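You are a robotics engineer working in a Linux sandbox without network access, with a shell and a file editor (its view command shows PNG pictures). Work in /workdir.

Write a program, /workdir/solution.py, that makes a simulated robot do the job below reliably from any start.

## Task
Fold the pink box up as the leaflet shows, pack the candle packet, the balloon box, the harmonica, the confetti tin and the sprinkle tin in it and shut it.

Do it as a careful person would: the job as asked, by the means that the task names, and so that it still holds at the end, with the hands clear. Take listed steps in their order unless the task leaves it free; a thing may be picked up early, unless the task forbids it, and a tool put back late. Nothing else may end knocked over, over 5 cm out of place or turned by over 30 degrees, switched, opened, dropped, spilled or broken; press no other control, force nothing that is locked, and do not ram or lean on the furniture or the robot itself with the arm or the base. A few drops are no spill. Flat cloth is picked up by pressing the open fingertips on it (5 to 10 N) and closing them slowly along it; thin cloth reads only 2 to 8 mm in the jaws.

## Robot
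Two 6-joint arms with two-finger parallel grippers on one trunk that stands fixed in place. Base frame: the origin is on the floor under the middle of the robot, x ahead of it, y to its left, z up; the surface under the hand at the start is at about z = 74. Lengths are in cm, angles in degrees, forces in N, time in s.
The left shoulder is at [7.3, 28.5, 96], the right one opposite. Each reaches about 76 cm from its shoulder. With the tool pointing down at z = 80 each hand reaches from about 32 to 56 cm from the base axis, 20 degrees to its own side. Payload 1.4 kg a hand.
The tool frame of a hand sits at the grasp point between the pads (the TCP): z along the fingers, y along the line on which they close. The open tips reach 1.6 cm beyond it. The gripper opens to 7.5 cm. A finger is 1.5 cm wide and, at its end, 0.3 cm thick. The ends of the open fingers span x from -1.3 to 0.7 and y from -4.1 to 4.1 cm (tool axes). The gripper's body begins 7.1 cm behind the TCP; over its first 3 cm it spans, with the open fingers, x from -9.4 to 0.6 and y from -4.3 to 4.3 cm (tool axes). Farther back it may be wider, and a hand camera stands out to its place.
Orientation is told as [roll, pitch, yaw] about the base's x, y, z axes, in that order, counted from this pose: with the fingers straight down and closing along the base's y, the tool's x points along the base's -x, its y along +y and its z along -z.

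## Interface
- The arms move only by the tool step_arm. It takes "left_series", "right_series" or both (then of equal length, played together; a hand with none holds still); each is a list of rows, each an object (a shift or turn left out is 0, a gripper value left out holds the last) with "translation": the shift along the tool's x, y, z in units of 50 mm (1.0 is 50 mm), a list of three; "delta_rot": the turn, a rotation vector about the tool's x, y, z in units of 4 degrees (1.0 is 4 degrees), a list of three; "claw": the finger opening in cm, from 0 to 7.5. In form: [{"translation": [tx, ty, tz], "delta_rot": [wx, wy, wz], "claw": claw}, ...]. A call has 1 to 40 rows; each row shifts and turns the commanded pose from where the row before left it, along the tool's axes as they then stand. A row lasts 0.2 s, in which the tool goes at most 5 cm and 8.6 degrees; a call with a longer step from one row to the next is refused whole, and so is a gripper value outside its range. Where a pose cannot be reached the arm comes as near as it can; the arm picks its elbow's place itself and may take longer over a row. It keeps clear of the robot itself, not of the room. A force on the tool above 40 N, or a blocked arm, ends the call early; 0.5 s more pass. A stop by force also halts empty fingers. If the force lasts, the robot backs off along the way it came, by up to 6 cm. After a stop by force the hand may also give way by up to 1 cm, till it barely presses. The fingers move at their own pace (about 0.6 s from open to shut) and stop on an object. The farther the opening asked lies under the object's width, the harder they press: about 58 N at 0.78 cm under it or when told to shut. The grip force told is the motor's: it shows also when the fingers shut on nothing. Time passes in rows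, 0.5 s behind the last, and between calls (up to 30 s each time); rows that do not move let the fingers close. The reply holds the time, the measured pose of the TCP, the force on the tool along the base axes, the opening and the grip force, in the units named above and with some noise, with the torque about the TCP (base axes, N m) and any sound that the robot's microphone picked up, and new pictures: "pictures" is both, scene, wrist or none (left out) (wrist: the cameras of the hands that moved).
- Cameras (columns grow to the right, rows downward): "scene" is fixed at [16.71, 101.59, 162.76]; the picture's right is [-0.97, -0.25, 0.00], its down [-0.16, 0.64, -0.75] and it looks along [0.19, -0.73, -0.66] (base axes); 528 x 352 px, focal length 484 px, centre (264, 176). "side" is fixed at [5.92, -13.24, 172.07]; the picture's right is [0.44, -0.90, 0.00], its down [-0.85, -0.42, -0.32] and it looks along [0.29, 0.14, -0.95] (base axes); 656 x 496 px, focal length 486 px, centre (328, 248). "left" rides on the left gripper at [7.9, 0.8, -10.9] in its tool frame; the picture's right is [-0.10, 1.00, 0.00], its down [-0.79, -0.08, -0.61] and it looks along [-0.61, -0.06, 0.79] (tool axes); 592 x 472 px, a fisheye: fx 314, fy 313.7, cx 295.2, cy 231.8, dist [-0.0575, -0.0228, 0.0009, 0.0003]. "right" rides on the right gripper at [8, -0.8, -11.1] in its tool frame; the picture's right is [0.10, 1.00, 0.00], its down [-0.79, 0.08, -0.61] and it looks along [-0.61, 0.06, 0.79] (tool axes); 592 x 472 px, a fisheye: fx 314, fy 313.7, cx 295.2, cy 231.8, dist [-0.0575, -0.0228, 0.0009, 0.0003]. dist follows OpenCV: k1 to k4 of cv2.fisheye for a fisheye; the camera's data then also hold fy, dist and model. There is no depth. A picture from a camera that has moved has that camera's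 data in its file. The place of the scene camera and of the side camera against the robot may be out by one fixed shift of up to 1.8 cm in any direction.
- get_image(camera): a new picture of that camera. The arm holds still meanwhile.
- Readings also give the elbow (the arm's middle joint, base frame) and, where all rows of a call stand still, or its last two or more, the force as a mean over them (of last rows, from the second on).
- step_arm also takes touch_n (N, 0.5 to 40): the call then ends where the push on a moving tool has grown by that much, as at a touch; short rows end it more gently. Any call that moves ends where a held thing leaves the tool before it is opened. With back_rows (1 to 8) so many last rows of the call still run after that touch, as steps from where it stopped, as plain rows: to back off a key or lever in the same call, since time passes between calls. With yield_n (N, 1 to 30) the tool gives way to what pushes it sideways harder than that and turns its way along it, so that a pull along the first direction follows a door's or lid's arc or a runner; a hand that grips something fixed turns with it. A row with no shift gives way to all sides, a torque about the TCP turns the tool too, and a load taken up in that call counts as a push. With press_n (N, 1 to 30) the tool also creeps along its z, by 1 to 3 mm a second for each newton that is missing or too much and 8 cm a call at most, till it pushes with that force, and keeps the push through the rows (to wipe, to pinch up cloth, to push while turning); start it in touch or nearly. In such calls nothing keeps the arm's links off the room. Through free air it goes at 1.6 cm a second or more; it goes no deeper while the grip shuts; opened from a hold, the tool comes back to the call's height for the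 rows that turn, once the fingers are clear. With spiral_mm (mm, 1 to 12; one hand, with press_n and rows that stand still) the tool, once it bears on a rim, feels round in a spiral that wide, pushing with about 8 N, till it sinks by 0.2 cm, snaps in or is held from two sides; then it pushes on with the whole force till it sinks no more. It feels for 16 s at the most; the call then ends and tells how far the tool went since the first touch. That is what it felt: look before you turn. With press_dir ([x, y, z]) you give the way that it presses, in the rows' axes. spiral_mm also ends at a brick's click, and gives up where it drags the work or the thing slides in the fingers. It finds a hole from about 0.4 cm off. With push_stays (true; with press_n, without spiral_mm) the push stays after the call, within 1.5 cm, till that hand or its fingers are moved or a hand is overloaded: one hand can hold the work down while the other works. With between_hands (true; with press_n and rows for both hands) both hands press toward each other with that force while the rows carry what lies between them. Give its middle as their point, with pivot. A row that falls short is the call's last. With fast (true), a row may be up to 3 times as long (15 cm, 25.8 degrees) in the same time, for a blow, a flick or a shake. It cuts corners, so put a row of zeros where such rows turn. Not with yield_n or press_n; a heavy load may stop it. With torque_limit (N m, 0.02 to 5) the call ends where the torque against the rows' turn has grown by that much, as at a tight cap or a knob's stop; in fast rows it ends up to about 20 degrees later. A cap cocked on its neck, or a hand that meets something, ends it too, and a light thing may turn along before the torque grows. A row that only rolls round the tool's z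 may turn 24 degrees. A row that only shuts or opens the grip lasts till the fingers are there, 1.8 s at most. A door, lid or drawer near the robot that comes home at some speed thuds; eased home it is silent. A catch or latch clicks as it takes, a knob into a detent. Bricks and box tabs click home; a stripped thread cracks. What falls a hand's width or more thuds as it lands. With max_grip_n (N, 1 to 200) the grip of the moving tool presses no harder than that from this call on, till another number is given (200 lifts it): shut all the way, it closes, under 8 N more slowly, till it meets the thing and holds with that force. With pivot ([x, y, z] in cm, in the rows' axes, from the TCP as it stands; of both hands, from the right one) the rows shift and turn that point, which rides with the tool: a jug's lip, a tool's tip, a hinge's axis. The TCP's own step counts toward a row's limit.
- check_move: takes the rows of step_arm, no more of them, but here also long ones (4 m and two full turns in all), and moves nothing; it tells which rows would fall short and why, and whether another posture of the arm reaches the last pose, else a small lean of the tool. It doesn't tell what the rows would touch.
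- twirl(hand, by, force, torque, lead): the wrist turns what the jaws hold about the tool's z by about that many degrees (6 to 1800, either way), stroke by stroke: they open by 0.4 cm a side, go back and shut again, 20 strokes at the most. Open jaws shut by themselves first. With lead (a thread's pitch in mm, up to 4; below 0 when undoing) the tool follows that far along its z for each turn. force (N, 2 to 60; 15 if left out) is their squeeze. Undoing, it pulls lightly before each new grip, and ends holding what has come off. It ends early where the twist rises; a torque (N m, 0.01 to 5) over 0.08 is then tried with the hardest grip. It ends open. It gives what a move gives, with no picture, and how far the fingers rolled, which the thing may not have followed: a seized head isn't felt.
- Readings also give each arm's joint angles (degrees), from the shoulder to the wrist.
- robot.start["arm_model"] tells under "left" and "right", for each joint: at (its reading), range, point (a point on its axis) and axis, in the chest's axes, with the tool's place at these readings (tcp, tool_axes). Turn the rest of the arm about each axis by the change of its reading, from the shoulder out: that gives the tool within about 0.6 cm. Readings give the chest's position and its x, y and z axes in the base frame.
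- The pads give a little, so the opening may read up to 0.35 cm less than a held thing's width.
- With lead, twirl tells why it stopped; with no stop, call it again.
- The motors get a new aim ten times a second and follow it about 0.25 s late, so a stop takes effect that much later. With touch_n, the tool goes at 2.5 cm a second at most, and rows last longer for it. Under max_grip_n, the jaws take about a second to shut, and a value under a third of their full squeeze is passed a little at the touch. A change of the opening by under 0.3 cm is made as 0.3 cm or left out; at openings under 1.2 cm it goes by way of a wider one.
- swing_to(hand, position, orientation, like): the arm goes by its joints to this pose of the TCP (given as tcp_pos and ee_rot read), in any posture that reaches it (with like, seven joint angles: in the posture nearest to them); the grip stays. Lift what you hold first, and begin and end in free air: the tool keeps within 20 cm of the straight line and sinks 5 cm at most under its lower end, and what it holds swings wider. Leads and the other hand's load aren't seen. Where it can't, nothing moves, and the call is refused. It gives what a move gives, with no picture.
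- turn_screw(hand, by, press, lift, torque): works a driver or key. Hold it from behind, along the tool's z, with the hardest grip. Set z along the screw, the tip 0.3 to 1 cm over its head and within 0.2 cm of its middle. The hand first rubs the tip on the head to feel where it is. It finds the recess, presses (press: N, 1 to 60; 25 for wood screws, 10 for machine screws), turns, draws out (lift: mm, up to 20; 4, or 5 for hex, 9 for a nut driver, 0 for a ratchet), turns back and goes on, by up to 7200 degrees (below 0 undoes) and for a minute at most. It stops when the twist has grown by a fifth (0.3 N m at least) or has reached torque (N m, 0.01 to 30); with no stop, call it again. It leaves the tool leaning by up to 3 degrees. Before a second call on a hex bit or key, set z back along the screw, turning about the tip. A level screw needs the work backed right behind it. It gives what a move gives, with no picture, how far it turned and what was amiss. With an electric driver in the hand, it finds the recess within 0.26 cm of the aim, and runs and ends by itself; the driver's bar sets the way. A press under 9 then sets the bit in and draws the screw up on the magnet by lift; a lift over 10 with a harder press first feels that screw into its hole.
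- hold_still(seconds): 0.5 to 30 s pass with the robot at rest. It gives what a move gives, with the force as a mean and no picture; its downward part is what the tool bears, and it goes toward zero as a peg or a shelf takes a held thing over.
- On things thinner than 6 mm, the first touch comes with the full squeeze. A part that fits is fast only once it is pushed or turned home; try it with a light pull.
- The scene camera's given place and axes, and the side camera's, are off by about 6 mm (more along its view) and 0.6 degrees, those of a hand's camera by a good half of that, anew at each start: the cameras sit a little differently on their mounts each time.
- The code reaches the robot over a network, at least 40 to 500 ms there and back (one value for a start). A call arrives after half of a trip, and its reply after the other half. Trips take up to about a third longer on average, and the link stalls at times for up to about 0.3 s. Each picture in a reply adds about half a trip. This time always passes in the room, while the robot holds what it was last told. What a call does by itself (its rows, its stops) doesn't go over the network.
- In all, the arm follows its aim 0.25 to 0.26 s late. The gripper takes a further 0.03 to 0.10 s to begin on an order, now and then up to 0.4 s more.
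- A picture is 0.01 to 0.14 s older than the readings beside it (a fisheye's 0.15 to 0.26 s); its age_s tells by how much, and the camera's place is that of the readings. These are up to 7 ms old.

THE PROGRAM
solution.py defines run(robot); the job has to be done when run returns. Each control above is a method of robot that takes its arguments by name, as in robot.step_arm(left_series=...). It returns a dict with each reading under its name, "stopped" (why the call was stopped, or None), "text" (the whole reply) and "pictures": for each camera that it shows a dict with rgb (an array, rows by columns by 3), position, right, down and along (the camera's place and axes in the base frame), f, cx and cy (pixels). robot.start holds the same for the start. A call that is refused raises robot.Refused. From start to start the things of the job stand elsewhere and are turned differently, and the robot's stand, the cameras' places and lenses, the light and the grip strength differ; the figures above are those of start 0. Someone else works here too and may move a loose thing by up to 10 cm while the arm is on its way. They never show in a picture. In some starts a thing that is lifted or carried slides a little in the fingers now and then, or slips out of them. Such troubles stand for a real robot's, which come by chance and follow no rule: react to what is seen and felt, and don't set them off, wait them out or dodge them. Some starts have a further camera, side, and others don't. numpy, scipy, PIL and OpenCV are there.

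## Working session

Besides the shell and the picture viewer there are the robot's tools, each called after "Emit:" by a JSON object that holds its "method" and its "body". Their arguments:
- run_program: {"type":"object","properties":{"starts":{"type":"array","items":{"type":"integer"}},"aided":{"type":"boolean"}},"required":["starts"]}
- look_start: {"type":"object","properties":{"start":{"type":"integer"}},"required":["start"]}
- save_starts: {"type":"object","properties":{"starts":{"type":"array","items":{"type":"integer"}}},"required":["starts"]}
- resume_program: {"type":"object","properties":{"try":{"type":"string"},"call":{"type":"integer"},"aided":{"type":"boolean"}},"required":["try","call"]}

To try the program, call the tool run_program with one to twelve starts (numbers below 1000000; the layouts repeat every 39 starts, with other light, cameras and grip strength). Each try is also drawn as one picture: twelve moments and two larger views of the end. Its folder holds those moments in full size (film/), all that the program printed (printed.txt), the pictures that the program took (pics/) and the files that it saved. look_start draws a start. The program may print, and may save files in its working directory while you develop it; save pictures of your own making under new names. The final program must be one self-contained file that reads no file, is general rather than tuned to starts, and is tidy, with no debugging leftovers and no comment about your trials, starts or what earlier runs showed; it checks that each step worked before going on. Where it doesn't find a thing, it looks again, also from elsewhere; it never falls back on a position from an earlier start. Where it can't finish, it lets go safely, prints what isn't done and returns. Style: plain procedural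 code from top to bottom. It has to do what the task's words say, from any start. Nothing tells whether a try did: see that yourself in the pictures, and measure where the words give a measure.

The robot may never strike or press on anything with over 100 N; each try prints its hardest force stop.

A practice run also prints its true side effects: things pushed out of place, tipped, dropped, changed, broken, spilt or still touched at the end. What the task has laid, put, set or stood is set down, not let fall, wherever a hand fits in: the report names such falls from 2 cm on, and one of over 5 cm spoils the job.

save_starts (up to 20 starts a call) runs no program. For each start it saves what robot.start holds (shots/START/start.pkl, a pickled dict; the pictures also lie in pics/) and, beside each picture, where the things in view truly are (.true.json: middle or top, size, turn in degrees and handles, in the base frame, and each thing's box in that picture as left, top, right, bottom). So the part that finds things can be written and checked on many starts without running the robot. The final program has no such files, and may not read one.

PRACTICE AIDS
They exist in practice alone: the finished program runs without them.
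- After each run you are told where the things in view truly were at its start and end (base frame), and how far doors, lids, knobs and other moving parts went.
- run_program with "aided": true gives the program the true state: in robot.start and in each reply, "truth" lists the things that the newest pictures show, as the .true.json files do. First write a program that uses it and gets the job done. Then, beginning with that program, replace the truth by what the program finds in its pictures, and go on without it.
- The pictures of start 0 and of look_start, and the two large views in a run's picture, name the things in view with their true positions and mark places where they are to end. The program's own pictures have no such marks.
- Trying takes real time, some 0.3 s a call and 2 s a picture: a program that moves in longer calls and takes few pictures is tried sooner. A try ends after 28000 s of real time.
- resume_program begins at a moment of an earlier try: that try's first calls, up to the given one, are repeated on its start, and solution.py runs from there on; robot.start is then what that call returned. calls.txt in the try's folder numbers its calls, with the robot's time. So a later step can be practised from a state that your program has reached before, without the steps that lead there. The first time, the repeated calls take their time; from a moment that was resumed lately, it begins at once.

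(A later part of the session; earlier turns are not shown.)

```bash
cd /workdir && cat src/5_items.py; cat dev/drag.py
```

```text
# ---------------------------------------------------------------- the things to pack

# Length, width and height of each thing, and its place on the box's floor.
THINGS = {'candle packet': ((7., 4., 1.7), (3.9, -1.75)), 'balloon box': ((5., 4.5, 1.8), (-5.8, 1.9)),
          'harmonica': ((7., 2.5, 1.7), (-5., -2.55)), 'confetti tin': ((4.4, 4.4, 1.7), (4.9, 2.9)),
          'sprinkle tin': ((4., 4., 1.8), (-.4, 3.6))}
SCANS = [('right', 46, -16, 22), ('right', 30, -24, 0), ('right', 50, 0, 32), ('left', 47, 22, 25), ('left', 30, 18, 0),
         ('left', 50, 5, 35), ('right', 32, -4, 0), ('right', 56, -28, 35), ('right', 42, -34, 10)]
LOW, HIGH = 2.6, 4.95       # carrying heights over the other things and over the walls


def footprint(name):
    half = np.array(THINGS[name][0][:2]) / 2
    return half * AROUND / (1 if 'tin' in name else np.abs(AROUND).max(1, keepdims=True))


def distance_to(name, T, points):
    """How far points of the table lie outside a thing's footprint."""
    local = np.abs((points - T[:2, 3]) @ T[:2, :2])
    half = np.array(THINGS[name][0][:2]) / 2
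    return np.linalg.norm(local, axis=-1) - half[0] if 'tin' in name else (local - half).max(-1)


def fit_thing(name, blob, viewer):
    """Lays a thing's silhouette (the harmonica's cover plate) round a blob of points at its top's height; returns pose and misfit."""
    level, reach = TABLE + 1.75, (blob @ AROUND.T).max(0)
    floor = TABLE + THICK * on_floor(blob.mean(0))
    top = at_height(footprint(name), THINGS[name][0][2])
    body = top * [.91, .91, 1] if name == 'harmonica' else np.r_[top, top * [1, 1, 0]]

    def errors(x):
        rays = put(frame(rz(x[2]), [x[0], x[1], floor]), body) - viewer
        shadow = viewer[:2] + rays[:, :2] * (level - viewer[2]) / rays[:, 2:]
        return np.r_[(shadow @ AROUND.T).max(0) + x[3] - reach, 2 * x[3]]

    side = cv2.minAreaRect(blob.astype(np.float32))[2]
    best = min((least_squares(errors, [*blob.mean(0), yaw, 0], loss='soft_l1', f_scale=.1, x_scale=[1, 1, 20, 1])
                for yaw in (side, side + 90)), key=lambda fit: fit.cost)
    yaw = 0 if 'tin' in name else (best.x[2] + 90) % 180 - 90
    return frame(rz(yaw), [*best.x[:2], floor]), np.sqrt(np.mean(best.fun ** 2)) + abs(best.x[3]) / 3


def find_things(picture, camera):
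    """The things that show whole in a picture, each told by its colour and its size."""
    step, found = .125, {}
    red, blue, light = np.moveaxis(from_above(picture, camera, picture['hues'], TABLE + 1.75, step), -1, 0)
    hue, strong = atan(blue, red), np.hypot(red, blue) > .24
    white = (np.abs(red - .04) < .16) & (np.abs(blue + .04) < .15) & (light > .7)
    masks = {'candle packet': ((blue - red > .44) & (blue > .015)) | ((blue - red > .3) & (blue > .035) & (light > .7)),
             'balloon box': strong & (hue > -68) & (hue < -25), 'confetti tin': strong & (hue < -118) & (blue < -.17),
             'sprinkle tin': strong & (hue > -108) & (hue < -72), 'harmonica': white}
    for name, mask in masks.items():
        mask = cv2.medianBlur((mask & (light > .12)).astype(np.uint8), 3)
        grown = cv2.dilate(mask, np.ones((5, 5), np.uint8))
        area, fits = np.prod(THINGS[name][0][:2]) / step ** 2, []
        for joined in [mask] if name == 'harmonica' else [grown, grown | white]:
            _, labels, stats, _ = cv2.connectedComponentsWithStats(joined)
            whole = ((stats[:, :2] > 0) & (stats[:, :2] + stats[:, 2:4] < mask.shape[::-1])).all(1)
            for k in np.nonzero(whole & (stats[:, 4] > .5 * area) & (stats[:, 4] < 3 * area))[0]:
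                if mask[labels == k].sum() > .25 * area:
                    blob = np.argwhere((labels == k) & ((mask > 0) | white)) * step + MAP_CORNER
                    fits.append(fit_thing(name, blob, camera[:3, 3]))
        fits = [(T, error) for T, error in fits if error < .4 and plausible(name, T, picture, camera, found)]
        if fits:
            found[name] = min(fits, key=lambda fit: fit[1])[0]
    return found


def plausible(name, T, picture, camera, found):
    """Whether a find is in clear and steep view, lies on the table or in the box, and is not the label of another thing."""
    x, y, z = camera[:3, 3] - T[:3, 3]
    top, around = (project(picture, camera, put(T, at_height(footprint(name) + more * AROUND, z))) for more, z in ((0, 1.7), (1.5, 0)))
    ground = sample(picture['teal'], around, 0) + (sample(picture['evidence'], around, 0) > 0)
    others = {**world['things'], **found} if name == 'harmonica' else {}
    return (atan(z, np.hypot(x, y)) > 28 and ground.mean() > .25 and sample(picture['clear'], top, 0).mean() > .8
            and all(distance_to(thing, U, T[:2, 3]) > 0 for thing, U in others.items() if thing != name))


def on_floor(place):
    x, y, _ = put(inv(world['box']), [*place[:2], TABLE])
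    return abs(x) < 9 and abs(y) < 6.3


def note_things(picture, hand):
    """Notes the things that a picture shows and returns their names."""
    found = find_things(picture, eye(hand))
    world['things'].update(found)
    return set(found)


def scan_table(wanted, least=1):
    """Pictures the table from one place after another till the wanted things are found; notes where the table is."""
    wanted, last = set(wanted), None
    for count, (hand, *view) in enumerate(SCANS, 1):
        if last and last != hand:
            aside(last)
        picture, last = overview(hand, *view), hand
        wanted -= note_things(picture, hand)
        world['table'] = np.maximum(world.get('table', 0), from_above(picture, eye(hand), picture['teal'], TABLE, 1.))
        if count >= least and not wanted:
            break
    aside(last)
    if wanted:
        raise Unfinished('finding the ' + ' and the '.join(wanted))


def table_room():
    """For each square centimetre of the map, how far it is from the table's edge and from all that stands on the table."""
    free = (world['table'] > .5).astype(np.uint8)
    for points in [card_points()] + [put(T, at_height(footprint(name), 0)) for name, T in world['things'].items()]:
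        hull = cv2.convexHull(np.round(points[:, :2] - MAP_CORNER).astype(np.int32)[:, ::-1])
        cv2.fillPoly(free, [hull], 1)
    free = cv2.morphologyEx(np.pad(free, 4), cv2.MORPH_CLOSE, np.ones((5, 5), np.uint8))
    return cv2.distanceTransform(free, cv2.DIST_L2, 5)[4:-4, 4:-4]


def table_edges():
    """Where the table begins, and where the leaflet stands on it, all along the stretch on which the box is folded."""
    top = cv2.morphologyEx((world['table'] > .5).astype(np.uint8), cv2.MORPH_OPEN, np.ones((3, 3), np.uint8))
    cv2.fillPoly(top, [cv2.convexHull(max(cv2.findContours(top, cv2.RETR_EXTERNAL, cv2.CHAIN_APPROX_NONE)[0], key=len))], 1)
    stretch = np.arange(8, 38) - int(MAP_CORNER[1])
    return (MAP_CORNER[0] + top[:, stretch].argmax(0).max() - .5,
            min(next(x for x in range(44, 90) if room_at(x, y) == 0) for y in range(0, 44, 2)) - .5)


def room_at(x, y):
    return float(map_coordinates(world['room'], [[x - MAP_CORNER[0]], [y - MAP_CORNER[1]]], order=1)[0])


def holds(name, skews):
    """Ways to hold a thing, the plainest first: the tool's pose in the thing's frame and the width between the fingers."""
    length, width, _ = THINGS[name][0]
    axes = range(0, 360, 15) if 'tin' in name else (0, 180) if length > 6 else (0, 90, 180, 270)
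    ways = [(axis, skew, lean, back) for axis in axes for skew in ((0,) if 'tin' in name else skews)
            for lean in (20, 28, 10, 0, 35, 42, 47, 50, 53, -15, -28, -33) for back in (0, .6 if 'tin' in name else 1.3 * (abs(skew) < 25))]
    for axis, skew, lean, back in sorted(ways, key=lambda way: abs(way[1]) + abs(way[2] - 20) + 25 * way[3]):
        height = .25 + corner(lean) + .25 * max(0, lean - 50)
        hold = at(tool(axis + skew, lean), [-back * cos(axis), -back * sin(axis), height], tip(1))
        yield hold, (length if axis % 180 else width) / cos(skew) + 1.5 * sin(abs(skew))


def obstacles(name):
    """Points of the raised card and of the other things."""
    card = card_points()
    return np.concatenate([card[card[:, 2] > TABLE + 1]] + [put(T, at_height(footprint(thing), z))
                          for thing, T in world['things'].items() if thing != name for z in (.9, 1.8)])


def free_at(hand, pose, claw, points, least):
    """Whether a hand reaches a pose with so much ease, and meets none of the points there."""
    for T in (pose, shift(pose, [0, 0, HIGH])):
        if ease(hand, T) < least or trunk_room(hand, joints_of(hand, T)) < min(2.4, 1.3 + least / 2):
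            return False
    x, y, z = put(inv(pose), points).T
    up, out = 1.6 - z, np.abs(y) - claw / 2
    fingers = np.max([-up, up - 8.7, -out, out - .3 - .42 * up, x - .7, -1.3 - up - x], 0)
    body = np.linalg.norm(balls(hand, joints_of(hand, pose))[7:-2, None] - points, axis=2) - RADII[7:-2, None]
    return (fingers > 0).all() and (body > 0).all()


def tried_often(pose):
    return sum(distance < 1.2 and angle_between < 12 for distance, angle_between in (gap(pose, T) for T in world['tried'])) > 2


def plan_move(name, T, targets, hand='right', skews=(0,), least=6):
    """A hold that serves where a thing lies and at one of the targets, given as places and headings of the hand; or None."""
    points = obstacles(name)
    for hold, width in holds(name, skews):
        start = T @ hold
        if free_at(hand, start, min(7.5, width + (.9 if on_floor(T[:3, 3]) else 2)), points, least) and not tried_often(start):
            for place, heading in targets:
                end = frame(rz(heading - yaw_of(hold @ frame(DOWN))), place) @ hold
                near = points[:0] if on_floor(place) else points
                if free_at(hand, end, width + .3, near, least) and ease(hand, blend(start, end, .5)) > 0:
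                    return hand, hold, width, end
    return None


def slot(name):
    """Where a thing belongs in the box, clear of those packed before, and the headings of the hand that leave the fingers room."""
    def crowding(by):
        rim = footprint(name) + THINGS[name][1] + [by, 0]
        gaps = [distance_to(thing, inv(world['box']) @ T, rim).min() for thing, T in world['things'].items() if thing != name]
        return sum(max(0, 1 - room) ** 2 for room in [*gaps, 9.5 - np.abs(rim[:, 0]).max()]) + by ** 2 / 10

    x, y = THINGS[name][1]
    place = put(world['box'], [x + min(np.arange(-1.2, 1.3, .1), key=crowding), y, THICK])
    return [(place, yaw_of(world['box']) + heading) for heading in ((75, 85, 65) if name == 'confetti tin' else (0,))]


def plan_staging(name, eases=(6, 1, 0)):
    """A move that takes a thing to a free spot on the right, from where it can be packed, or at least farther from the trunk."""
    def free(x, y):
        others = [T[:2, 3] for thing, T in world['things'].items() if thing != name]
        return room_at(x, y) > 5.5 and np.hypot(*(card - [x, y]).T).min() > 5 and np.hypot(*(np.array(others) - [x, y]).T).min() > 9

    start, card = world['things'][name], card_points()[:, :2]
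    spots = [np.array([x, y, TABLE]) for x in np.arange(26, 54, 2.) for y in np.arange(-38, 14, 2.) if free(x, y)]
    spots.sort(key=lambda place: abs(np.linalg.norm((place - shoulder('right'))[:2]) - 38) / 2 + np.linalg.norm(place - start[:3, 3]) / 4)
    ranks = [[place for place in spots if place[1] < -13 and place[0] > 33], [place for place in spots if place[1] < -13],
             [place for place in spots if start[0, 3] + 6 < place[0] < 37]]
    for least, places, hand in product(eases, ranks, ('right', 'left')):
        targets = [(place, bearing(hand, place) + more) for more in (0, 25, -25) for place in places[::2]]
        plan = plan_move(name, start, targets, hand, (0, 12, -12, 22, -22, 32, -32), least)
        if plan:
            return plan
    return None


def move_thing(name, planner):
    """Picks a thing up and sets it down as the planner says."""
    before = None
    for _ in range(4):
        plan = planner()
        if plan is None:
            raise Trouble(f'there is no way to take the {name}')
        hand, hold, width, end = plan
        start = world['things'][name] @ hold
        if before is None:
            world['tried'].append(start)
        if before is None or gap(arm[hand]['aim'], shift(start, [0, 0, 5.5]))[0] > 2.5:
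            hover(hand, start, 7.5, 5.5)
        if before is not None and gap(before, start)[0] < 2.5:
            break
        before = start
        if name not in note_things(take(hand), hand):
            scan_table([name])
    else:
        raise Trouble(f'the {name} is not where it was seen')
    inside = on_floor(start[:3, 3])
    go(hand, shift(start, [0, 0, HIGH if inside else 2.2]), claw=min(7.5, width + (1 if inside else 2.4)))
    settle(hand)
    go(hand, start, step=.8)
    go(hand, claw=0)
    wait(hand, 5)
    send(max_grip_n=12)
    if not THINGS[name][0][1] - .6 < opening(hand) < width + .5:
        raise Trouble(f'the {name} is not between the fingers')
    world['carrying'] = hand
    go(hand, shift(start, [0, 0, HIGH if inside else LOW]), step=1.5)
    if on_floor(end[:3, 3]) and not inside:
        x, y, _ = put(inv(world['box']), end[:3, 3])
        go(hand, shift(end, world['box'][:3, :3] @ [0, -12.5 - y, LOW]), step=2.5)
        go(hand, shift(end, world['box'][:3, :3] @ [0, -11 - y, HIGH]), step=1.5)
    go(hand, shift(end, [0, 0, HIGH if inside or on_floor(end[:3, 3]) else LOW]), step=2.5)
    settle(hand)
    go(hand, end, step=.7)
    send(rest=2)
    del world['carrying']
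    world['things'][name] = end @ inv(hold)
    go(hand, claw=opening(hand) + (.8 if on_floor(end[:3, 3]) else 2))
    wait(hand, 2)
    go(hand, shift(end, [0, 0, 2.2]), step=.8)
    go(hand, shift(end, [0, 0, 6.5]))
    go(hand, claw=7.5)
    wait(hand, 2)
    send(max_grip_n=200)
    note_things(take(hand), hand)
    if hand == 'left':
        aside(hand)


def clear_way():
    """Moves the things that lie where the box is to be folded."""
    def in_way():
        names = [name for name, T in world['things'].items() if T[1, 3] > -10.5]
        return sorted(names, key=lambda name: -np.linalg.norm(world['things'][name][:3, 3] - shoulder('right')))

    def action():
        name = next((name for least in (6, 1, 0) for name in in_way() if plan_staging(name, [least])), in_way()[0])
        move_thing(name, lambda: plan_staging(name))

    insist('clearing the table', lambda: not in_way(), action, tries=14)
    aside('right')


def pack(name):
    def planner():
        return plan_move(name, world['things'][name], slot(name), least=3) or plan_staging(name)

    insist(f'packing the {name}', lambda: np.linalg.norm(world['things'][name][:3, 3] - slot(name)[0][0]) < 1.5,
           lambda: move_thing(name, planner), tries=6)


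def trial(tag, lean, tilt, claw, force, by, spin=0, y=0):
    def pose():
        place = put(world['box'], [-3, 2, THICK + corner(lean)])
        return at(tool(bearing('left', place), lean, tilt, spin), place, (-.2, y * claw / 2, 1.6))
    come('left', pose, claw)
    go('left', push=[0, 0, -force], step=.5, rows=4, point=(-.2, y * claw / 2, 1.6))
    send()
    b0, t0 = true_box(), where('left')
    by = np.array([*by, 0.])
    go('left', shift(pose(), by), push=[0, 0, -force] + .3 * force * by / np.linalg.norm(by), step=1, point=(-.2, y * claw / 2, 1.6))
    go('left', push=[0, 0, -force], rows=2, point=(-.2, y * claw / 2, 1.6))
    send()
    b1, t1, F = true_box(), where('left'), world['now']['left_contact_force']
    lift_off('left', 5)
    send()
    _print(tag, 'hand', (put(t1, [0, 0, 1.6]) - put(t0, [0, 0, 1.6]))[:2], 'box', (b1 - b0)[:2, 3], round(yaw_of(b1) - yaw_of(b0)), 'then', (true_box() - b1)[:2, 3], F)
    world['box'] = world['gauge'] @ true_box()


def first():
    for args in (('open lean20', 20, 0, 7.5, 15, (-3, 4)), ('shut lean20', 20, 0, 0, 15, (-3, 4)), ('open lean0', 0, 0, 7.5, 15, (-3, 4)),
                 ('open lean0 8N', 0, 0, 7.5, 8, (3, 4)), ('tilt+', 10, 20, 6, 15, (-3, 4), 0, -1), ('tilt-', 10, 20, 6, 15, (3, -4), 0, -1),
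                 ('open lean10 25N', 10, 0, 7.5, 25, (-3, 4))):
        try: trial(*args)
        except Trouble as why: _print(args[0], why); recover()
```

```bash
cd /workdir && cat src/3_see.py; cat src/2_model.py
```

```text
# ---------------------------------------------------------------- seeing

SEEN_TIPS = np.array([[.62, -3.9, 1.55], [.62, 3.9, 1.55]])
DOUBT = (1, 1, .2, .6, .6, 3)        # how far the camera may be from where it is thought to be, against the box
MIDWAY = np.array([0, 20, 95, 65, 90, 0.])      # a posture in which the fingers are read about right
USUAL_ERROR = (0, 0, .6, 0, 0, 0, 0, .15, 0, 0, 0, 0, 0, 0, -.2)      # joints, camera's place and axes, shoulder's place
ERROR_SPREAD = (.5, .5, .5, 2.5, 2, 2.5, .22, .22, .55, .3, .3, .3, .2, .2, .2)
TEAL = np.array([.77, 1., .955])
AROUND = np.array([(cos(a), sin(a)) for a in np.arange(0, 360, 11.25)])
MAP_CORNER, MAP_SIZE = np.array([10., -48.]), (72, 110)


def project(picture, camera, points):
    x, y, z = np.moveaxis(put(inv(camera), points), -1, 0)
    if picture.get('model') == 'fisheye':
        radius = np.hypot(x, y) + 1e-9
        t = np.minimum(np.arctan2(radius, z), 1.45)
        scale = t * np.polyval([*picture['dist'][::-1], 1], t * t) / radius
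    else:
        scale = 1 / np.maximum(z, 1e-3)
    return np.stack([picture['cx'] + picture['f'] * x * scale,
                     picture['cy'] + picture.get('fy', picture['f']) * y * scale], -1)


def camera_of(picture):
    u, _, v = np.linalg.svd(np.array([picture['right'], picture['down'], picture['along']], float).T)
    return frame(u @ v, picture['position'])


def eye(hand):
    return where(hand) @ arm[hand]['mount']


def coloured(picture, hand):
    """Adds to a picture how pink it is and its hues: red and blue against green, and the brightness against the table's."""
    smooth = cv2.GaussianBlur(picture['rgb'].astype(np.float32), (0, 0), .8) + 4
    teal = (smooth[..., 1] > 1.13 * smooth[..., 0]) & (smooth[..., 1] > 45)
    if teal.mean() > .08:
        arm[hand]['white'] = np.median(smooth[teal], 0) / TEAL
    red, green, blue = np.moveaxis(smooth / arm[hand].get('white', 110), -1, 0)
    picture = {**picture, 'pink': 110 * (red - green), 'teal': teal.astype(np.float32),
               'hues': np.dstack([np.log(red / green), np.log(blue / green), (red + green + blue) / 3]).astype(np.float32)}
    picture['clear'] = clear_view(picture, hand)
    rosy = np.minimum(picture['hues'][..., 0] - .19, picture['hues'][..., 1] + .13)
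    picture['evidence'] = np.clip(rosy / .08, -1, 1) * picture['clear']
    picture['soft'] = cv2.GaussianBlur(picture['evidence'], (0, 0), 3)
    return picture


def take(hand):
    return coloured(robot.get_image(camera=hand)['pictures'][hand], hand)


def from_above(picture, camera, image, z, step):
    """An image of a picture laid onto the level z; its rows run along x and its columns along y."""
    x, y = np.meshgrid(*(np.arange(a, a + size, step) for a, size in zip(MAP_CORNER, MAP_SIZE)), indexing='ij')
    pixels = project(picture, camera, np.dstack([x, y, np.full(x.shape, z)])).astype(np.float32)
    return cv2.remap(image, pixels, None, cv2.INTER_LINEAR)


def clear_view(picture, hand):
    """Where a picture shows the scene, and not the robot's hands or the dark round the lens."""
    rows, columns = np.indices(picture['pink'].shape)
    mask = (np.hypot(columns - picture['cx'], rows - picture['cy']) < 285).astype(np.uint8)
    finger = np.array([(.65, 0, 1.8), (.65, .35, 1.7), (.65, 2.7, -5.6), (.65, 2.3, -7.8), (-4.3, 0, -4.8)]) + [0, opening(hand) / 2, 0]
    body = np.array([(.65, 0, -6.2), (.65, 4.2, -6.2), (.65, 4.2, -9.3), (.65, 2.3, -11.5), (.65, -2.3, -11.5)])
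    parts = [put(where(hand), part * [1, side, 1]) for part in (finger, body) for side in (1, -1)]
    tips = [(-.5, side * (opening(other(hand)) / 2 + y), z) for side in (1, -1) for y, z in ((.3, .5), (1, -2), (1.5, -5))]
    ball = np.concatenate([np.roll(at_height(AROUND, 0), k, 1) for k in range(3)])
    for centre, radius in zip(np.r_[balls(other(hand), true_joints(other(hand))), put(where(other(hand)), tips)],
                              np.r_[RADII + .6, [1.3, 2.2, 3.2] * 2]):
        if put(inv(eye(hand)), centre)[2] > radius / 2:
            parts.append(centre + radius * ball)
    for part in parts:
        cv2.fillPoly(mask, [cv2.convexHull(project(picture, eye(hand), part).astype(np.int32))], 0)
    return cv2.erode(mask, np.ones((7, 7), np.uint8))


def draw(picture, camera, angles):
    """The model as a camera in the box's frame sees it: where it is pink, and the pixels and visibility of its strips."""
    poses = np.array(list(folded(angles).values()))
    corners = placed(poses, STRIPS, OWNER)
    pixels, middle = project(picture, camera, corners), corners.mean(1)
    facing = (np.einsum('nij,nj->ni', poses[OWNER, :3, :3], FACING) * (camera[:3, 3] - middle)).sum(1) > 0
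    visible = ~(TUCKED & (angles.get('inner', 0) > 80))
    mask, fixed = np.zeros(picture['pink'].shape, np.uint8), np.round(16 * pixels).astype(np.int32)
    for k, T in enumerate(poses):
        viewer, local = put(inv(T), camera[:3, 3]), put(inv(T), middle)
        share = (THICK / 2 - viewer[2]) / (local[:, 2] - viewer[2] + 1e-9)
        visible &= (share < 0) | (share > .985) | (panel_at(viewer + share[:, None] * (local - viewer)) != k)
        for corner in (0, 3):
            cv2.fillPoly(mask, [fixed[(OWNER == k) & (FACING[:, 2] == 0), corner]], 1, shift=4)
    for strip in fixed[CUT & facing & visible]:
        cv2.fillConvexPoly(mask, strip, 0, shift=4)
    return mask, pixels, visible


def expected_edges(picture, camera, angles):
    """The model's borders between pink and not pink in clear view: flat points, their panels, pixels and normals."""
    mask, pixels, visible = draw(picture, camera, angles)
    points, owner = np.r_[STRIPS[:, :2].mean(1), STRIPS[:, 2:].mean(1)], np.r_[OWNER, OWNER]
    ends = np.r_[pixels[:, :2], pixels[:, 2:]]
    pixels, tangent = ends.mean(1), ends[:, 1] - ends[:, 0]
    length = np.linalg.norm(tangent, axis=1)
    normal = tangent[:, ::-1] * [1, -1] / (length[:, None] + 1e-9)
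    ahead, behind = (sample(mask, pixels + d * normal, 0) for d in (1.6, -1.6))
    normal[ahead > behind] *= -1
    good = (ahead != behind) & (sample(mask, pixels + 3.2 * normal, 0) == 0) & (sample(picture['clear'], pixels, 0) > 0)
    good &= np.r_[visible, visible] & (length > 2)
    return points[good], owner[good], pixels[good], normal[good]


def sample(image, pixels, order=1):
    return map_coordinates(image, [pixels[..., 1], pixels[..., 0]], order=order)


def find_edges(picture, camera, angles, width):
    """The expected borders that the picture shows within width pixels, as they are found there, and how many were expected."""
    points, owner, pixels, normal = expected_edges(picture, camera, angles)
    steps = np.arange(-width - 3, width + 3.01, .5)
    across = pixels[:, None] + steps[None, :, None] * normal[:, None]
    value, sure = sample(picture['pink'], across), sample(picture['evidence'], across)
    drop = (value[:, :-4] - value[:, 4:])[:, 3:-3]
    edge = (sure[:, :-10] > -.25) & (np.minimum(sure[:, 8:-2], sure[:, 10:]) < -.1) & (drop > 5)
    edge[:, 1:-1] &= (drop[:, 1:-1] >= drop[:, :-2]) & (drop[:, 1:-1] >= drop[:, 2:])
    rank = (edge * np.minimum(drop, 15) / (1 + (steps[5:-5] / width) ** 2))[:, 1:-1]
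    i, k = np.arange(len(points)), rank.argmax(1) + 1
    bend = np.minimum(drop[i, k - 1] - 2 * drop[i, k] + drop[i, k + 1], -1e-3)
    offset = steps[k + 5] + .5 * np.clip(.5 * (drop[i, k - 1] - drop[i, k + 1]) / bend, -1, 1)
    good = rank.max(1, initial=0) > 0
    return (points[good], owner[good], (pixels + offset[:, None] * normal)[good], normal[good]), len(points)


def misfit(picture, camera, angles, found):
    points, owner, pixels, normal = found
    return ((project(picture, camera, placed(np.array(list(folded(angles).values())), points, owner)) - pixels) * normal).sum(1)


def fit_edges(picture, camera, angles, loose, widths, doubt):
    """Lays the model's borders on the picture's by moving the camera and the loose creases, each as far as it is in doubt.

    Returns the camera, the angles, the borders found, and how many of the expected ones fit and do not fit.
    """
    def state(x):
        R = rz(x[5]) @ turn([*x[3:5], 0]) @ camera[:3, :3]
        return frame(R, camera[:3, 3] + x[:3]), {**angles, **{name: angles.get(name, 0.) + by for name, by in zip(loose, x[6:])}}

    doubt = np.r_[doubt, list(loose.values())]
    x = np.zeros(len(doubt))
    for width in widths:
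        found, expected = find_edges(picture, *state(x), width)
        error = misfit(picture, *state(x), found)
        slopes = np.array([misfit(picture, *state(x + by), found) - error for by in np.eye(len(x)) / 50]).T * 50
        step = np.zeros(len(x))
        for _ in range(8):
            weight = 1 / (1 + ((error + slopes @ step) / max(1, width / 3)) ** 2) / max(3, width)
            step = -np.linalg.solve(slopes.T * weight @ slopes + np.diag(doubt ** -2.), slopes.T * weight @ error + x / doubt ** 2)
        x = x + step
    hits = np.sum(np.abs(error + slopes @ step) < 1.5)
    return *state(x), found, hits, expected - hits


def agreement(picture, camera, angles):
    return float(picture['evidence'][draw(picture, camera, angles)[0] > 0].sum())


def slide(picture, camera, angles, reach):
    """The camera's pose after a search for how far the box has slid and turned."""
    points, owner, _, normal = (part[::3] for part in expected_edges(picture, camera, angles))
    points = placed(np.array(list(folded(angles).values())), points, owner)
    steps = np.arange(-reach, reach + .1, .4)
    shifts, fits = np.array([(x, y, 0) for x in steps for y in steps]), []
    for yaw in 3.5 * steps:
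        pixels = project(picture, camera, points @ rz(yaw).T + shifts[:, None])
        score = np.minimum(sample(picture['soft'], pixels - 5 * normal, 0), -sample(picture['soft'], pixels + 5 * normal, 0)).clip(0).sum(1)
        score -= np.hypot(np.linalg.norm(shifts, axis=1), yaw / 4)
        fits.append((score.max(), inv(frame(rz(yaw), shifts[score.argmax()])) @ camera))
    return max(fits, key=lambda fit: fit[0])[1]


def scan(picture, camera, angles, names):
    """The angles, with those of one or two creases set as they agree best with the picture."""
    trials = [dict(zip(names, values)) for values in product(np.arange(0, 121, 4. * len(names)), repeat=len(names))]
    return {**angles, **max(trials, key=lambda trial: agreement(picture, camera, {**angles, **trial})
                            - 2 * sum(abs(a - angle(name)) for name, a in trial.items()))}


def fit_box(picture, camera, names, or_else):
    """Camera and angles, when the named creases may have been folded to any angle, and the counts of borders that fit and do not."""
    def add_fit(camera, angles, widths):
        camera, angles, _, hits, misses = fit_edges(picture, camera, angles, loose, widths, DOUBT)
        changes = {name: abs(a - angle(name)) for name, a in angles.items()}
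        surprise = .1 * sum(changes.pop(name) for name in names) + 15 * any(by > 20 for by in changes.values())
        fits.append((hits - .7 * misses + .02 * agreement(picture, camera, angles) - surprise, camera, angles))

    def best():
        return max(fits, key=lambda fit: fit[0])[1:]

    loose = {name: 20 if name in names else .3 if name in LOCKED and angle('inner') > 80 else 3
             for name in PANELS if name in names or abs(angle(name)) > 4}
    states, guesses, fits = [{**world['angles'], **angles} for angles in ({}, *or_else)], [], []
    if names:
        guesses = [scan(picture, camera, world['angles'], names[:2])] + [{**world['angles'], names[0]: a} for a in range(8, 100, 15)]
    for angles in states + guesses:
        add_fit(slide(picture, camera, angles, 3.2), angles, (8, 5, 3))
    for name in names:
        add_fit(best()[0], scan(picture, *best(), [name]), (5, 3, 3))
    for angles in states:
        add_fit(best()[0], angles, (5, 3, 3))
    camera, angles, _, hits, misses = fit_edges(picture, *best(), loose, (3, 3), DOUBT)
    return camera, angles, hits, misses


def look(hand, *names, or_else=()):
    """Finds anew where the box is and how far the named creases are folded; or_else lists other states that it may be in.

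    Where the picture is not as expected, the hand looks again from higher up and searches more widely. Returns the picture.
    """
    send()
    names, claw = ['top' if name == 'hood' else name for name in names], arm[hand]['claw']
    for again, least in enumerate((1.2, 1., .7)):
        if again:
            go(hand, above(hand, arm[hand]['aim'], 5), claw=7.5)
            send(rest=2)
        picture, boxes = take(hand), [world['box']]
        if again:
            boxes.append(match_box(picture, eye(hand), world['box'], range(-40, 41, 4))[1])
        camera, angles, hits, misses = max((fit_box(picture, inv(box) @ eye(hand), names, or_else) for box in boxes),
                                           key=lambda fit: fit[2] - .7 * fit[3])
        if hits > max(35, least * misses):
            break
    else:
        raise Trouble('the box does not look as it should')
    if again:
        go(hand, claw=claw, rows=3)
    tips, box = put(where(hand), [0, 0, 1.6]), eye(hand) @ inv(camera)
    box = at(rz(yaw_of(box)), tips, put(inv(box), tips))
    world.update(box=frame(box[:3, :3], [*box[:2, 3], TABLE]), angles=angles)
    return picture


def review(hand, *names, or_else=()):
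    """Looks at the whole box from above."""
    place = put(world['box'], [0, -2, 17])
    poses = [at(tool(bearing(hand, place), lean), place) for lean in range(0, 60, 4)]
    hover(hand, next((T for T in poses if ease(hand, T) > 6), poses[-1]), 7.5, height=0)
    wait(hand)
    return look(hand, *names, or_else=or_else)


def tip_pixels(picture, hand):
    """Where the tips of the open fingers show in their own camera."""
    bright, tips = cv2.GaussianBlur(picture['rgb'].astype(np.float32).max(2), (0, 0), .7), []
    for x, y in np.round(project(picture, arm[hand]['given mount'], SEEN_TIPS)).astype(int):
        patch = cv2.resize(bright[y - 24:y + 40, x - 32:x + 32], None, fx=4, fy=4, interpolation=cv2.INTER_CUBIC)
        dark = patch < (np.percentile(patch[200:], 15) + np.median(patch[:120])) / 2
        count, labels, stats, _ = cv2.connectedComponentsWithStats(dark.astype(np.uint8))
        if count < 2:
            return None
        v, u = np.nonzero(labels == 1 + stats[1:, 4].argmax())
        top = v < v.min() + 12
        tips.append([x - 32.5 + (u[top].mean() + .5) / 4, y - 24.5 + (v[top].mean() + .5) / 4])
    return np.array(tips)


def calibrate():
    """Fits the arms' errors, the cameras' mounts and the box's places to all survey pictures, bar one at odds with the rest."""
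    def unpack(x):
        arms = {}
        for hand, part in zip(HANDS, x[:30].reshape(2, 15)):
            base = part[12:] + (pose_of(hand, MIDWAY) - pose_of(hand, MIDWAY + part[:6]))[:3, 3]
            arms[hand] = part[:6], base, arm[hand]['given mount'] @ frame(turn(part[9:12]), part[6:9])
        return arms, [T @ frame(rz(yaw), [dx, dy, 0]) for T, (dx, dy, yaw) in zip(world['places'], x[30:].reshape(-1, 3))]

    def errors(x, shots):
        arms, places = unpack(x)
        parts = [(x[:30] - np.tile(USUAL_ERROR, 2)) / np.tile(ERROR_SPREAD, 2), x[30:] / 10]
        for hand in HANDS:
            if arm[hand]['tips']:
                parts.append((project(arm[hand]['lens'], arms[hand][2], SEEN_TIPS) - np.median(arm[hand]['tips'], 0)).ravel() / .7)
        for hand, place, q, points, pixels, normal in shots:
            offset, base, mount = arms[hand]
            camera = inv(places[place]) @ shift(pose_told(hand, q + offset), base) @ mount
            parts.append(((project(arm[hand]['lens'], camera, points) - pixels) * normal).sum(1) / 8)
        return np.concatenate(parts)

    def fit(shots):
        return least_squares(errors, np.zeros(30 + 3 * len(world['places'])), args=(shots,), ftol=1e-4)

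    shots = world['shots']
    best = fit(shots)
    if best.cost > 25 + 5 * len(shots) and len(shots) > 2:
        best = min((fit(shots[:k] + shots[k + 1:]) for k in range(len(shots))), key=lambda fit: fit.cost)
    arms, world['places'] = unpack(best.x)
    world['box'] = world['places'][-1]
    for hand in HANDS:
        a = arm[hand]
        q = joints_of(hand, a['aim']) - a['offset']
        a['offset'], a['base'], a['mount'] = arms[hand]
        a['aim'] = pose_of(hand, q + a['offset'])


VIEWS = [(2, 3, 14, 0, 0, 0), (0, 0, 9, 10, 25, 55), (3, 8, 10, 30, -25, -55),
         (0, -5, 8, 0, -25, 50), (2, 2, 9, 35, 20, -20), (-3, 3, 9, 5, 10, -65)]


def add_shot(hand, picture, q):
    """Lays the model on a picture taken at the joint readings q and calibrates with it; tells whether it fitted."""
    camera = inv(world['box']) @ pose_of(hand, q + arm[hand]['offset']) @ arm[hand]['mount']
    loose = {name: 2 for name in PANELS if abs(angle(name)) > 4}
    for rise, tilt in product((0, -2, 2), ((0, 0, 0), (4, 0, 0), (-4, 0, 0), (0, 4, 0), (0, -4, 0))):
        guess = slide(picture, frame(turn(tilt) @ camera[:3, :3], camera[:3, 3] + [0, 0, rise]), world['angles'], 4.)
        _, angles, (points, owner, pixels, normal), hits, misses = fit_edges(picture, guess, world['angles'], loose,
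                                                                             (20, 14, 8, 5, 3, 3), (1.5, 1.5, 1.5, 3, 3, 3))
        if hits > max(70, 2 * misses):
            points = placed(np.array(list(folded(angles).values())), points, owner)
            world['shots'].append((hand, len(world['places']) - 1, q, points[::2], pixels[::2], normal[::2]))
            calibrate()
            return True
    return False


def survey(hand, views=VIEWS):
    """Pictures the box from several postures and calibrates the arm on it; where too few pictures serve, also from higher up."""
    for higher in (0, 4, 8):
        for x, y, z, lean, tilt, spin in views:
            place = put(world['box'], [x, y, z + higher])
            out = (place - shoulder(hand)) * [1, 1, 0]
            place -= out * (1 - np.clip(np.linalg.norm(out), 28, 50 - higher) / np.linalg.norm(out))
            poses = [frame(tool(bearing(hand, place), more, tilt, spin), place) for more in range(lean, 60, 5)]
            pose = next((T for T in poses if ease(hand, T) > 6), None)
            if pose is None:
                continue
            route(hand, pose, 7.5)
            send(rest=2)
            picture = take(hand)
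            tips = tip_pixels(picture, hand)
            if tips is not None:
                arm[hand]['tips'].append(tips)
            add_shot(hand, picture, true_joints(hand) - arm[hand]['offset'])
        if sum(shot[0] == hand for shot in world['shots']) >= 4:
            break
    aside(hand)
    if sum(shot[0] == hand for shot in world['shots']) < 3:
        raise Trouble(f'the {hand} hand has not seen enough of the blank')


def overview(hand, x, y, lean):
    """A picture from high above a place."""
    place = np.array([x, y, TABLE + 19])
    poses = [at(tool(bearing(hand, place), more), place) for more in range(lean, 60, 4)]
    route(hand, next((T for T in poses if ease(hand, T) > 3), poses[0]), 7.5)
    send(rest=2)
    return take(hand)


def match_box(picture, camera, box, turns):
    """Lays the model, turned by each of some angles, over the picture; returns how well it fits at best and where."""
    step, half, fits = .5, 56, []
    seen = np.pad(from_above(picture, camera, picture['evidence'], TABLE, step), half)
    poses = folded(world['angles'])
    for by in turns:
        T, model = box @ frame(rz(by)), np.zeros((2 * half + 1, 2 * half + 1), np.uint8)
        for name, panel in PANELS.items():
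            rays = put(T @ poses[name], at_height(panel[3], THICK)) - camera[:3, 3]
            shadow = camera[:2, 3] + rays[:, :2] * (TABLE - camera[2, 3]) / np.minimum(rays[:, 2:], -3)
            cv2.fillPoly(model, [np.round((shadow - box[:2, 3]) / step + half).astype(np.int32)[:, ::-1]], 1)
        rim = cv2.dilate(model, np.ones((13, 13), np.uint8)) - model
        score = cv2.matchTemplate(seen, model.astype(np.float32) - rim, cv2.TM_CCORR) / (model.sum() + rim.sum())
        cell = np.unravel_index(score.argmax(), score.shape)
        fits.append((score.max(), frame(T[:3, :3], [*(MAP_CORNER + step * np.array(cell)), TABLE])))
    return max(fits, key=lambda fit: fit[0])


def find_blank():
    """Finds the flat blank roughly, and again from right above it."""
    box = frame(p=[44, 20, TABLE])
    for x, y in ((32, 20), (30, 32), (42, 5), (45, 35)):
        score, box = match_box(overview('left', x, y, 15), eye('left'), frame(p=box[:3, 3]), range(-80, 81, 4))
        if score > .3:
            picture = overview('left', max(25, box[0, 3] - 12), box[1, 3] + 4, 15)
            score, box = match_box(picture, eye('left'), frame(p=box[:3, 3]), range(-80, 81, 2))
        if score > .55:
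            world.update(box=box, places=[box])
            return
    raise Unfinished('finding the blank')


def begin():
    world.update(now=robot.start, heard='')
    for hand in HANDS:
        picture = robot.start['pictures'][hand]
        mount = inv(pose_told(hand, read_joints(hand))) @ camera_of(picture)
        arm[hand].update({'offset': np.zeros(6), 'way': np.zeros(6), 'claw': opening(hand), 'mount': mount, 'given mount': mount,
                          'tips': [], 'lens': {key: value for key, value in picture.items() if key != 'rgb'}})
    for hand in HANDS:
        sync(hand)


# ---------------------------------------------------------------- the box

THICK = .26
WALL = 3.92


def mirrored(half):
    return half + [(-x, y) for x, y in half[::-1]]


# Each panel of the flat blank: the panel it hangs on, a point and the direction of its crease, its outline.
PANELS = {
    'base': (None, (0, 0), (1, 0), mirrored([(9.65, -6.65), (9.65, 6.65)])),
    'front': ('base', (0, -6.65), (-1, 0), mirrored([(9.75, -6.65), (9.75, -10.57)])),
    'top': ('front', (0, -10.57), (-1, 0), mirrored([(9.35, -10.57), (9.35, -11.24)])),
    'inner': ('top', (0, -11.24), (-1, 0),
              mirrored([(9.34, -11.24), (9.06, -14.92), (7.05, -14.92), (6.85, -15.23), (3.76, -15.23), (3.56, -14.92)])),
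    'back': ('base', (0, 6.65), (1, 0), mirrored([(9.59, 6.65), (9.59, 10.57)])),
    'lid': ('back', (0, 10.57), (1, 0), mirrored([(9.2, 10.57), (9.2, 22.89)])),
    'flap': ('lid', (0, 22.89), (1, 0), mirrored([(8.6, 22.89), (7.46, 25.88)]))}
for sx, end in ((-1, 'L'), (1, 'R')):
    for name, parent, point, axis, outline in (
            ('side', 'base', (sx * 9.65, 0), (0, -sx), [(9.65, -6.33), (13.52, -6.33), (13.52, 6.33), (9.65, 6.33)]),
            ('front ear', 'side' + end, (sx * 11.6, -6.33), (-1, 0),
             [(9.95, -6.33), (9.95, -11.33), (12.35, -11.33), (13.33, -9.36), (13.33, -6.33)]),
            ('back ear', 'side' + end, (sx * 11.6, 6.33), (1, 0),
             [(9.92, 6.33), (13.33, 6.33), (13.33, 8.94), (12.33, 10.94), (9.92, 10.94)]),
            ('wing', 'lid', (sx * 9.22, 17.5), (0, -sx),
             [(9.2, 11.05), (10.3, 11.6), (11.42, 12.94), (12.22, 14.6), (12.22, 21.), (9.2, 22.17)])):
        PANELS[name + end] = (parent, point, axis, [(sx * x, y) for x, y in outline])


LOCKED = {'front': 89, 'top': 90, 'inner': 89, 'sideL': 89, 'sideR': 89, 'front earL': 90, 'front earR': 90}


def angle(name):
    """How far a crease is folded; the hood is the wall top and the inner wall taken as one panel."""
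    if name == 'hood':
        _, y, z = polar(.67, angle('top')) + polar(3.71, angle('top') + angle('inner'))
        return atan(z, y)
    return world['angles'].get(name, 0.)


def folded(angles):
    """For each panel the pose that takes it from the flat blank to its place, in the box's frame."""
    poses = {'base': np.eye(4)}
    for name, (parent, point, axis, _) in list(PANELS.items())[1:]:
        pivot = (*point, THICK / 2)
        poses[name] = poses[parent] @ at(turn(np.array([*axis, 0]) * angles.get(name, 0.)), pivot, pivot)
    return poses


def crease(name, along=0.):
    """Frame of a crease: x along it, y out along the unfolded panel, z toward the inside."""
    parent, point, axis, _ = PANELS['top' if name == 'hood' else name]
    axes = np.c_[[*axis, 0.], [-axis[1], axis[0], 0], [0, 0, 1]]
    return world['box'] @ folded(world['angles'])[parent] @ frame(axes, [*point, THICK / 2]) @ frame(p=[along, 0, 0])


def polar(radius, degrees, off=0.):
    """A point of a crease's cross-section; off is its distance from the outer face of a panel at that angle."""
    return np.array([0, radius * cos(degrees) + off * sin(degrees), radius * sin(degrees) - off * cos(degrees)])


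def outline_points(outline, spacing):
    """Points round an outline, anticlockwise, its corners among them."""
    corners = np.array(outline)
    if cv2.contourArea(corners.astype(np.float32), oriented=True) < 0:
        corners = corners[::-1]
    return np.concatenate([np.linspace(a, b, max(1, int(np.linalg.norm(b - a) / spacing)), endpoint=False)
                           for a, b in zip(corners, np.roll(corners, -1, 0))])


def at_height(points, z):
    return np.c_[points, np.full(len(points), z)]


def panel_at(points):
    """The number of the panel at points of the flat blank, or -1."""
    cells = np.clip(20 * points[:, :2] + 600.5, 0, 1199).astype(int)
    return PLAN[cells[:, 1], cells[:, 0]]


def placed(poses, points, owner):
    """Points of the flat blank, each taken along with its panel."""
    return np.einsum('nij,n...j->n...i', poses[owner, :3], np.insert(points, 3, 1, -1))


def make_strips():
    """The narrow faces all round the panels, and the two slots, cut into short strips: corners, normal and panel of each."""
    strips = []
    for k, (_, _, _, outline) in enumerate(PANELS.values()):
        rim = outline_points(outline, .45)
        for a, b in zip(rim, np.roll(rim, -1, 0)):
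            normal = np.array([b[1] - a[1], a[0] - b[0], 0]) / np.linalg.norm(b - a)
            strips.append(([(*a, 0), (*b, 0), (*b, THICK), (*a, THICK)], normal, k))
    for sx in (-1, 1):
        quads = [[(x, -5.75), (x + .365, -5.75), (x + .365, -6.2), (x, -6.2)] for x in np.linspace(3.5, 7.15, 10, endpoint=False)]
        for quad in quads + [np.roll(quads[k], 1, 0) for k in (0, 0, -1, -1)]:
            strips.append((at_height(np.array(quad) * [sx, 1], THICK), (0, 0, 1), 0))
    return map(np.array, zip(*strips))


PLAN = np.full((1200, 1200), -1, np.int16)
for number, panel in enumerate(PANELS.values()):
    cv2.fillPoly(PLAN, [np.round(20 * np.array(panel[3]) + 600).astype(np.int32)], number)
STRIPS, FACING, OWNER = make_strips()
TUCKED = (FACING[:, 2] > 0) | np.isin(OWNER, [k for k, name in enumerate(PANELS) if name.startswith('front ear')])
CUT = (panel_at(STRIPS.mean(1) + .08 * FACING) < 0) | (FACING[:, 2] > 0)


def card_points(box=None):
    """Points all over the box as it now stands."""
    points = []
    for name, T in folded(world['angles']).items():
        rim = outline_points(PANELS[name][3], 1.2)
        shares = (1, .66, .33) if name == 'lid' else (1,)
        points += [put(T, at_height(rim.mean(0) + s * (rim - rim.mean(0)), THICK)) for s in shares]
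    return put(world['box'] if box is None else box, np.concatenate(points))
```

```bash
cd /workdir && cat tmp/t5.py; echo ----; cat tools/sol.py tools/ed.py; echo ----; ls runs 2>/dev/null | tail -3; ls -d */ ; f=$(ls -d */140_* 2>/dev/null | head -1); echo $f; grep -v "^ *$" $f/printed.txt | tail -12; diff tmp/src_run132/1_arm.py src/1_arm.py; diff tmp/src_run132/5_items.py src/5_items.py | head -120
```

```text
import sys,glob,pickle,time;sys.path.insert(0,'/workdir/tools')
from sol import *
import common
from multiprocessing import Pool
ck={}
for f in sorted(glob.glob('runs/1[23]?_*/prepare.ck')): ck[int(f.split('start')[1].split('/')[0])%39]=f
def one(s):
    a,w,n=pickle.load(open(ck.get(s,'runs/131_start64/prepare.ck'),'rb'));M.arm.update(a);M.world.update(w);o=[]
    if s not in ck:
        t=common.truth(s);b=t['pink box'];M.world['box']=M.frame(M.rz(b['yaw']),[*b['centre'][:2],74])
        M.world['things']={k:M.frame(M.rz(t[k]['yaw']),[*t[k]['centre'][:2],74]) for k in M.THINGS if k in t}
    for name,T in M.world['things'].items():
        p=M.plan_staging(name)
        if p is None: o.append((name,T[:2,3],None));continue
        hand,hold,width,end=p;S=T@hold;q=M.joints_of(hand,S)
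        if M.trunk_room(hand,q)<2.4 or M.ease(hand,S)<6 or hand=='left': o.append((name,T[:2,3],hand,round(M.trunk_room(hand,q),1),round(M.ease(hand,S),1)))
    return s,s in ck,o
with Pool(2) as P:
    for r in P.map(one,range(39)):
        if r[2] or not r[1]: print(*r)
----
"""import the current sources as a module (no dev part)"""
import glob,types,numpy as np
M=types.ModuleType('sol');exec(compile(''.join(open(f).read() for f in sorted(glob.glob('/workdir/src/[1-8]_*.py'))),'sol','exec'),M.__dict__)
np.set_printoptions(precision=1,suppress=True,linewidth=200,legacy='1.25')
def sub(f,*pairs):
    f='/workdir/src/'+f if '/' not in f else f
    s=open(f).read()
    for a,b in zip(pairs[::2],pairs[1::2]):
        assert s.count(a)==1,(f,a,s.count(a)); s=s.replace(a,b)
    open(f,'w').write(s)
def cut(f,a,b,new):
    """replace from marker a up to marker b"""
    f='/workdir/src/'+f if '/' not in f else f
    s=open(f).read();i=s.index(a);j=s.index(b,i+1) if b else len(s)
    open(f,'w').write(s[:i]+new+s[j:])
----
139_start417
139_start93
140_start339
dev/
pics/
runs/
shots/
src/
start0/
tmp/
tools/
runs/140_start339
open lean20 hand [-3.1  4.2] box [-2.5  3. ] -1 then [0.1 0. ] [0.4, -0.2, 9.3]
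shut lean20 hand [-3.2  4.2] box [-3.1  3.4] -2 then [0.1 0. ] [-0.8, 0.8, 8.5]
open lean0 hand [-2.3  3.6] box [-1.8  2.5] 0 then [-0.1  0. ] [-0.5, -0.4, 8.8]
open lean0 8N hand [2.8 3.9] box [1.2 2.4] -4 then [0. 0.] [-0.4, -0.1, 6.4]
tilt+ hand [-2.5  3.6] box [-2.2  2.7] -1 then [0.  0.1] [0.5, -0.1, 9.6]
tilt- hand [ 0.9 -2. ] box [ 0.7 -1.4] 0 then [ 0.1 -0.1] [0.8, 0.2, 15.7]
open lean10 25N hand [-2.8  3.8] box [-2.3  2.9] 0 then [0. 0.] [0.7, -0.4, 15.5]
end 99 {'sL': 3}
21c21
< world = {'angles': {}, 'things': {}, 'shots': []}     # the latest reply and all that has been seen
---
> world = {'angles': {}, 'things': {}, 'shots': [], 'tried': []}     # the latest reply and all that has been seen
202c202
<     x[-4:-2] += np.clip(2 * (z[-4:-2] - 86), 0, 6)
---
>     x[-4:-2] += np.interp(z[-4:-2], (86, 88.5, 89.5), (0, 5, 14))
506,507c506,508
<             go(hand, claw=min(7.5, opening(hand) + 1.5))
<             wait(hand, 2)
---
>             upright = hand != carrying and abs(arm[hand]['aim'][2, 1]) < .35
>             go(hand, claw=7.5 if upright else min(7.5, opening(hand) + 1.5))
>             wait(hand, 4)
6,8c6,8
< THINGS = {'candle packet': ((7., 4., 1.7), (3.6, -1.75)), 'balloon box': ((5., 4.5, 1.8), (-5.6, 1.9)),
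<           'harmonica': ((7., 2.5, 1.7), (-4.7, -2.55)), 'confetti tin': ((4.4, 4.4, 1.7), (4.7, 3.)),
<           'sprinkle tin': ((4., 4., 1.8), (-.3, 3.5))}
---
> THINGS = {'candle packet': ((7., 4., 1.7), (3.9, -1.75)), 'balloon box': ((5., 4.5, 1.8), (-5.8, 1.9)),
>           'harmonica': ((7., 2.5, 1.7), (-5., -2.55)), 'confetti tin': ((4.4, 4.4, 1.7), (4.9, 2.9)),
>           'sprinkle tin': ((4., 4., 1.8), (-.4, 3.6))}
154c154
<         if ease(hand, T) < least or trunk_room(hand, joints_of(hand, T)) < (2.4 if least else 1.3):
---
>         if ease(hand, T) < least or trunk_room(hand, joints_of(hand, T)) < min(2.4, 1.3 + least / 2):
163c163,167
< def plan_move(name, T, targets, hand='right', skews=(0,), least=6, points=None):
---
> def tried_often(pose):
>     return sum(distance < 1.2 and angle_between < 12 for distance, angle_between in (gap(pose, T) for T in world['tried'])) > 2
> 
> 
> def plan_move(name, T, targets, hand='right', skews=(0,), least=6):
165c169
<     points = obstacles(name) if points is None else points
---
>     points = obstacles(name)
168c172
<         if free_at(hand, start, min(7.5, width + (.9 if on_floor(T[:3, 3]) else 2)), points, least):
---
>         if free_at(hand, start, min(7.5, width + (.9 if on_floor(T[:3, 3]) else 2)), points, least) and not tried_often(start):
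178,179c182,189
<     """Where a thing belongs in the box, with the headings of the hand that leave the fingers room there."""
<     place = put(world['box'], [*THINGS[name][1], THICK])
---
>     """Where a thing belongs in the box, clear of those packed before, and the headings of the hand that leave the fingers room."""
>     def crowding(by):
>         rim = footprint(name) + THINGS[name][1] + [by, 0]
>         gaps = [distance_to(thing, inv(world['box']) @ T, rim).min() for thing, T in world['things'].items() if thing != name]
>         return sum(max(0, 1 - room) ** 2 for room in [*gaps, 9.5 - np.abs(rim[:, 0]).max()]) + by ** 2 / 10
> 
>     x, y = THINGS[name][1]
>     place = put(world['box'], [x + min(np.arange(-1.2, 1.3, .1), key=crowding), y, THICK])
183,191c193,206
< def plan_staging(name):
<     """A move that takes a thing to a free spot on the right, from where it can be packed."""
<     spots = [np.array([x, y, TABLE]) for x in np.arange(26, 54, 2.) for y in np.arange(-38, -13, 2.) if room_at(x, y) > 5.5
<              and all(np.hypot(x - T[0, 3], y - T[1, 3]) > 9 for thing, T in world['things'].items() if thing != name)]
<     spots.sort(key=lambda place: abs(np.linalg.norm((place - shoulder('right'))[:2]) - 38) / 2
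<                + np.linalg.norm(place - world['things'][name][:3, 3]) / 4)
<     for hand, least in (('right', 6), ('left', 6), ('right', 0), ('left', 0)):
<         targets = [(place, bearing(hand, place) + more) for more in (0, 25, -25) for place in spots[::2]]
<         plan = plan_move(name, world['things'][name], targets, hand, (0, 12, -12, 22, -22, 32, -32), least)
---
> def plan_staging(name, eases=(6, 1, 0)):
>     """A move that takes a thing to a free spot on the right, from where it can be packed, or at least farther from the trunk."""
>     def free(x, y):
>         others = [T[:2, 3] for thing, T in world['things'].items() if thing != name]
>         return room_at(x, y) > 5.5 and np.hypot(*(card - [x, y]).T).min() > 5 and np.hypot(*(np.array(others) - [x, y]).T).min() > 9
> 
>     start, card = world['things'][name], card_points()[:, :2]
>     spots = [np.array([x, y, TABLE]) for x in np.arange(26, 54, 2.) for y in np.arange(-38, 14, 2.) if free(x, y)]
>     spots.sort(key=lambda place: abs(np.linalg.norm((place - shoulder('right'))[:2]) - 38) / 2 + np.linalg.norm(place - start[:3, 3]) / 4)
>     ranks = [[place for place in spots if place[1] < -13 and place[0] > 33], [place for place in spots if place[1] < -13],
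>              [place for place in spots if start[0, 3] + 6 < place[0] < 37]]
>     for least, places, hand in product(eases, ranks, ('right', 'left')):
>         targets = [(place, bearing(hand, place) + more) for more in (0, 25, -25) for place in places[::2]]
>         plan = plan_move(name, start, targets, hand, (0, 12, -12, 22, -22, 32, -32), least)
205a221,222
>         if before is None:
>             world['tried'].append(start)
255c272
<         name = next((name for name in in_way() if plan_staging(name)), in_way()[0])
---
>         name = next((name for least in (6, 1, 0) for name in in_way() if plan_staging(name, [least])), in_way()[0])
258c275
<     insist('clearing the table', lambda: not in_way(), action, tries=9)
---
>     insist('clearing the table', lambda: not in_way(), action, tries=14)
267c284
<            lambda: move_thing(name, planner), tries=5)
---
>            lambda: move_thing(name, planner), tries=6)
```

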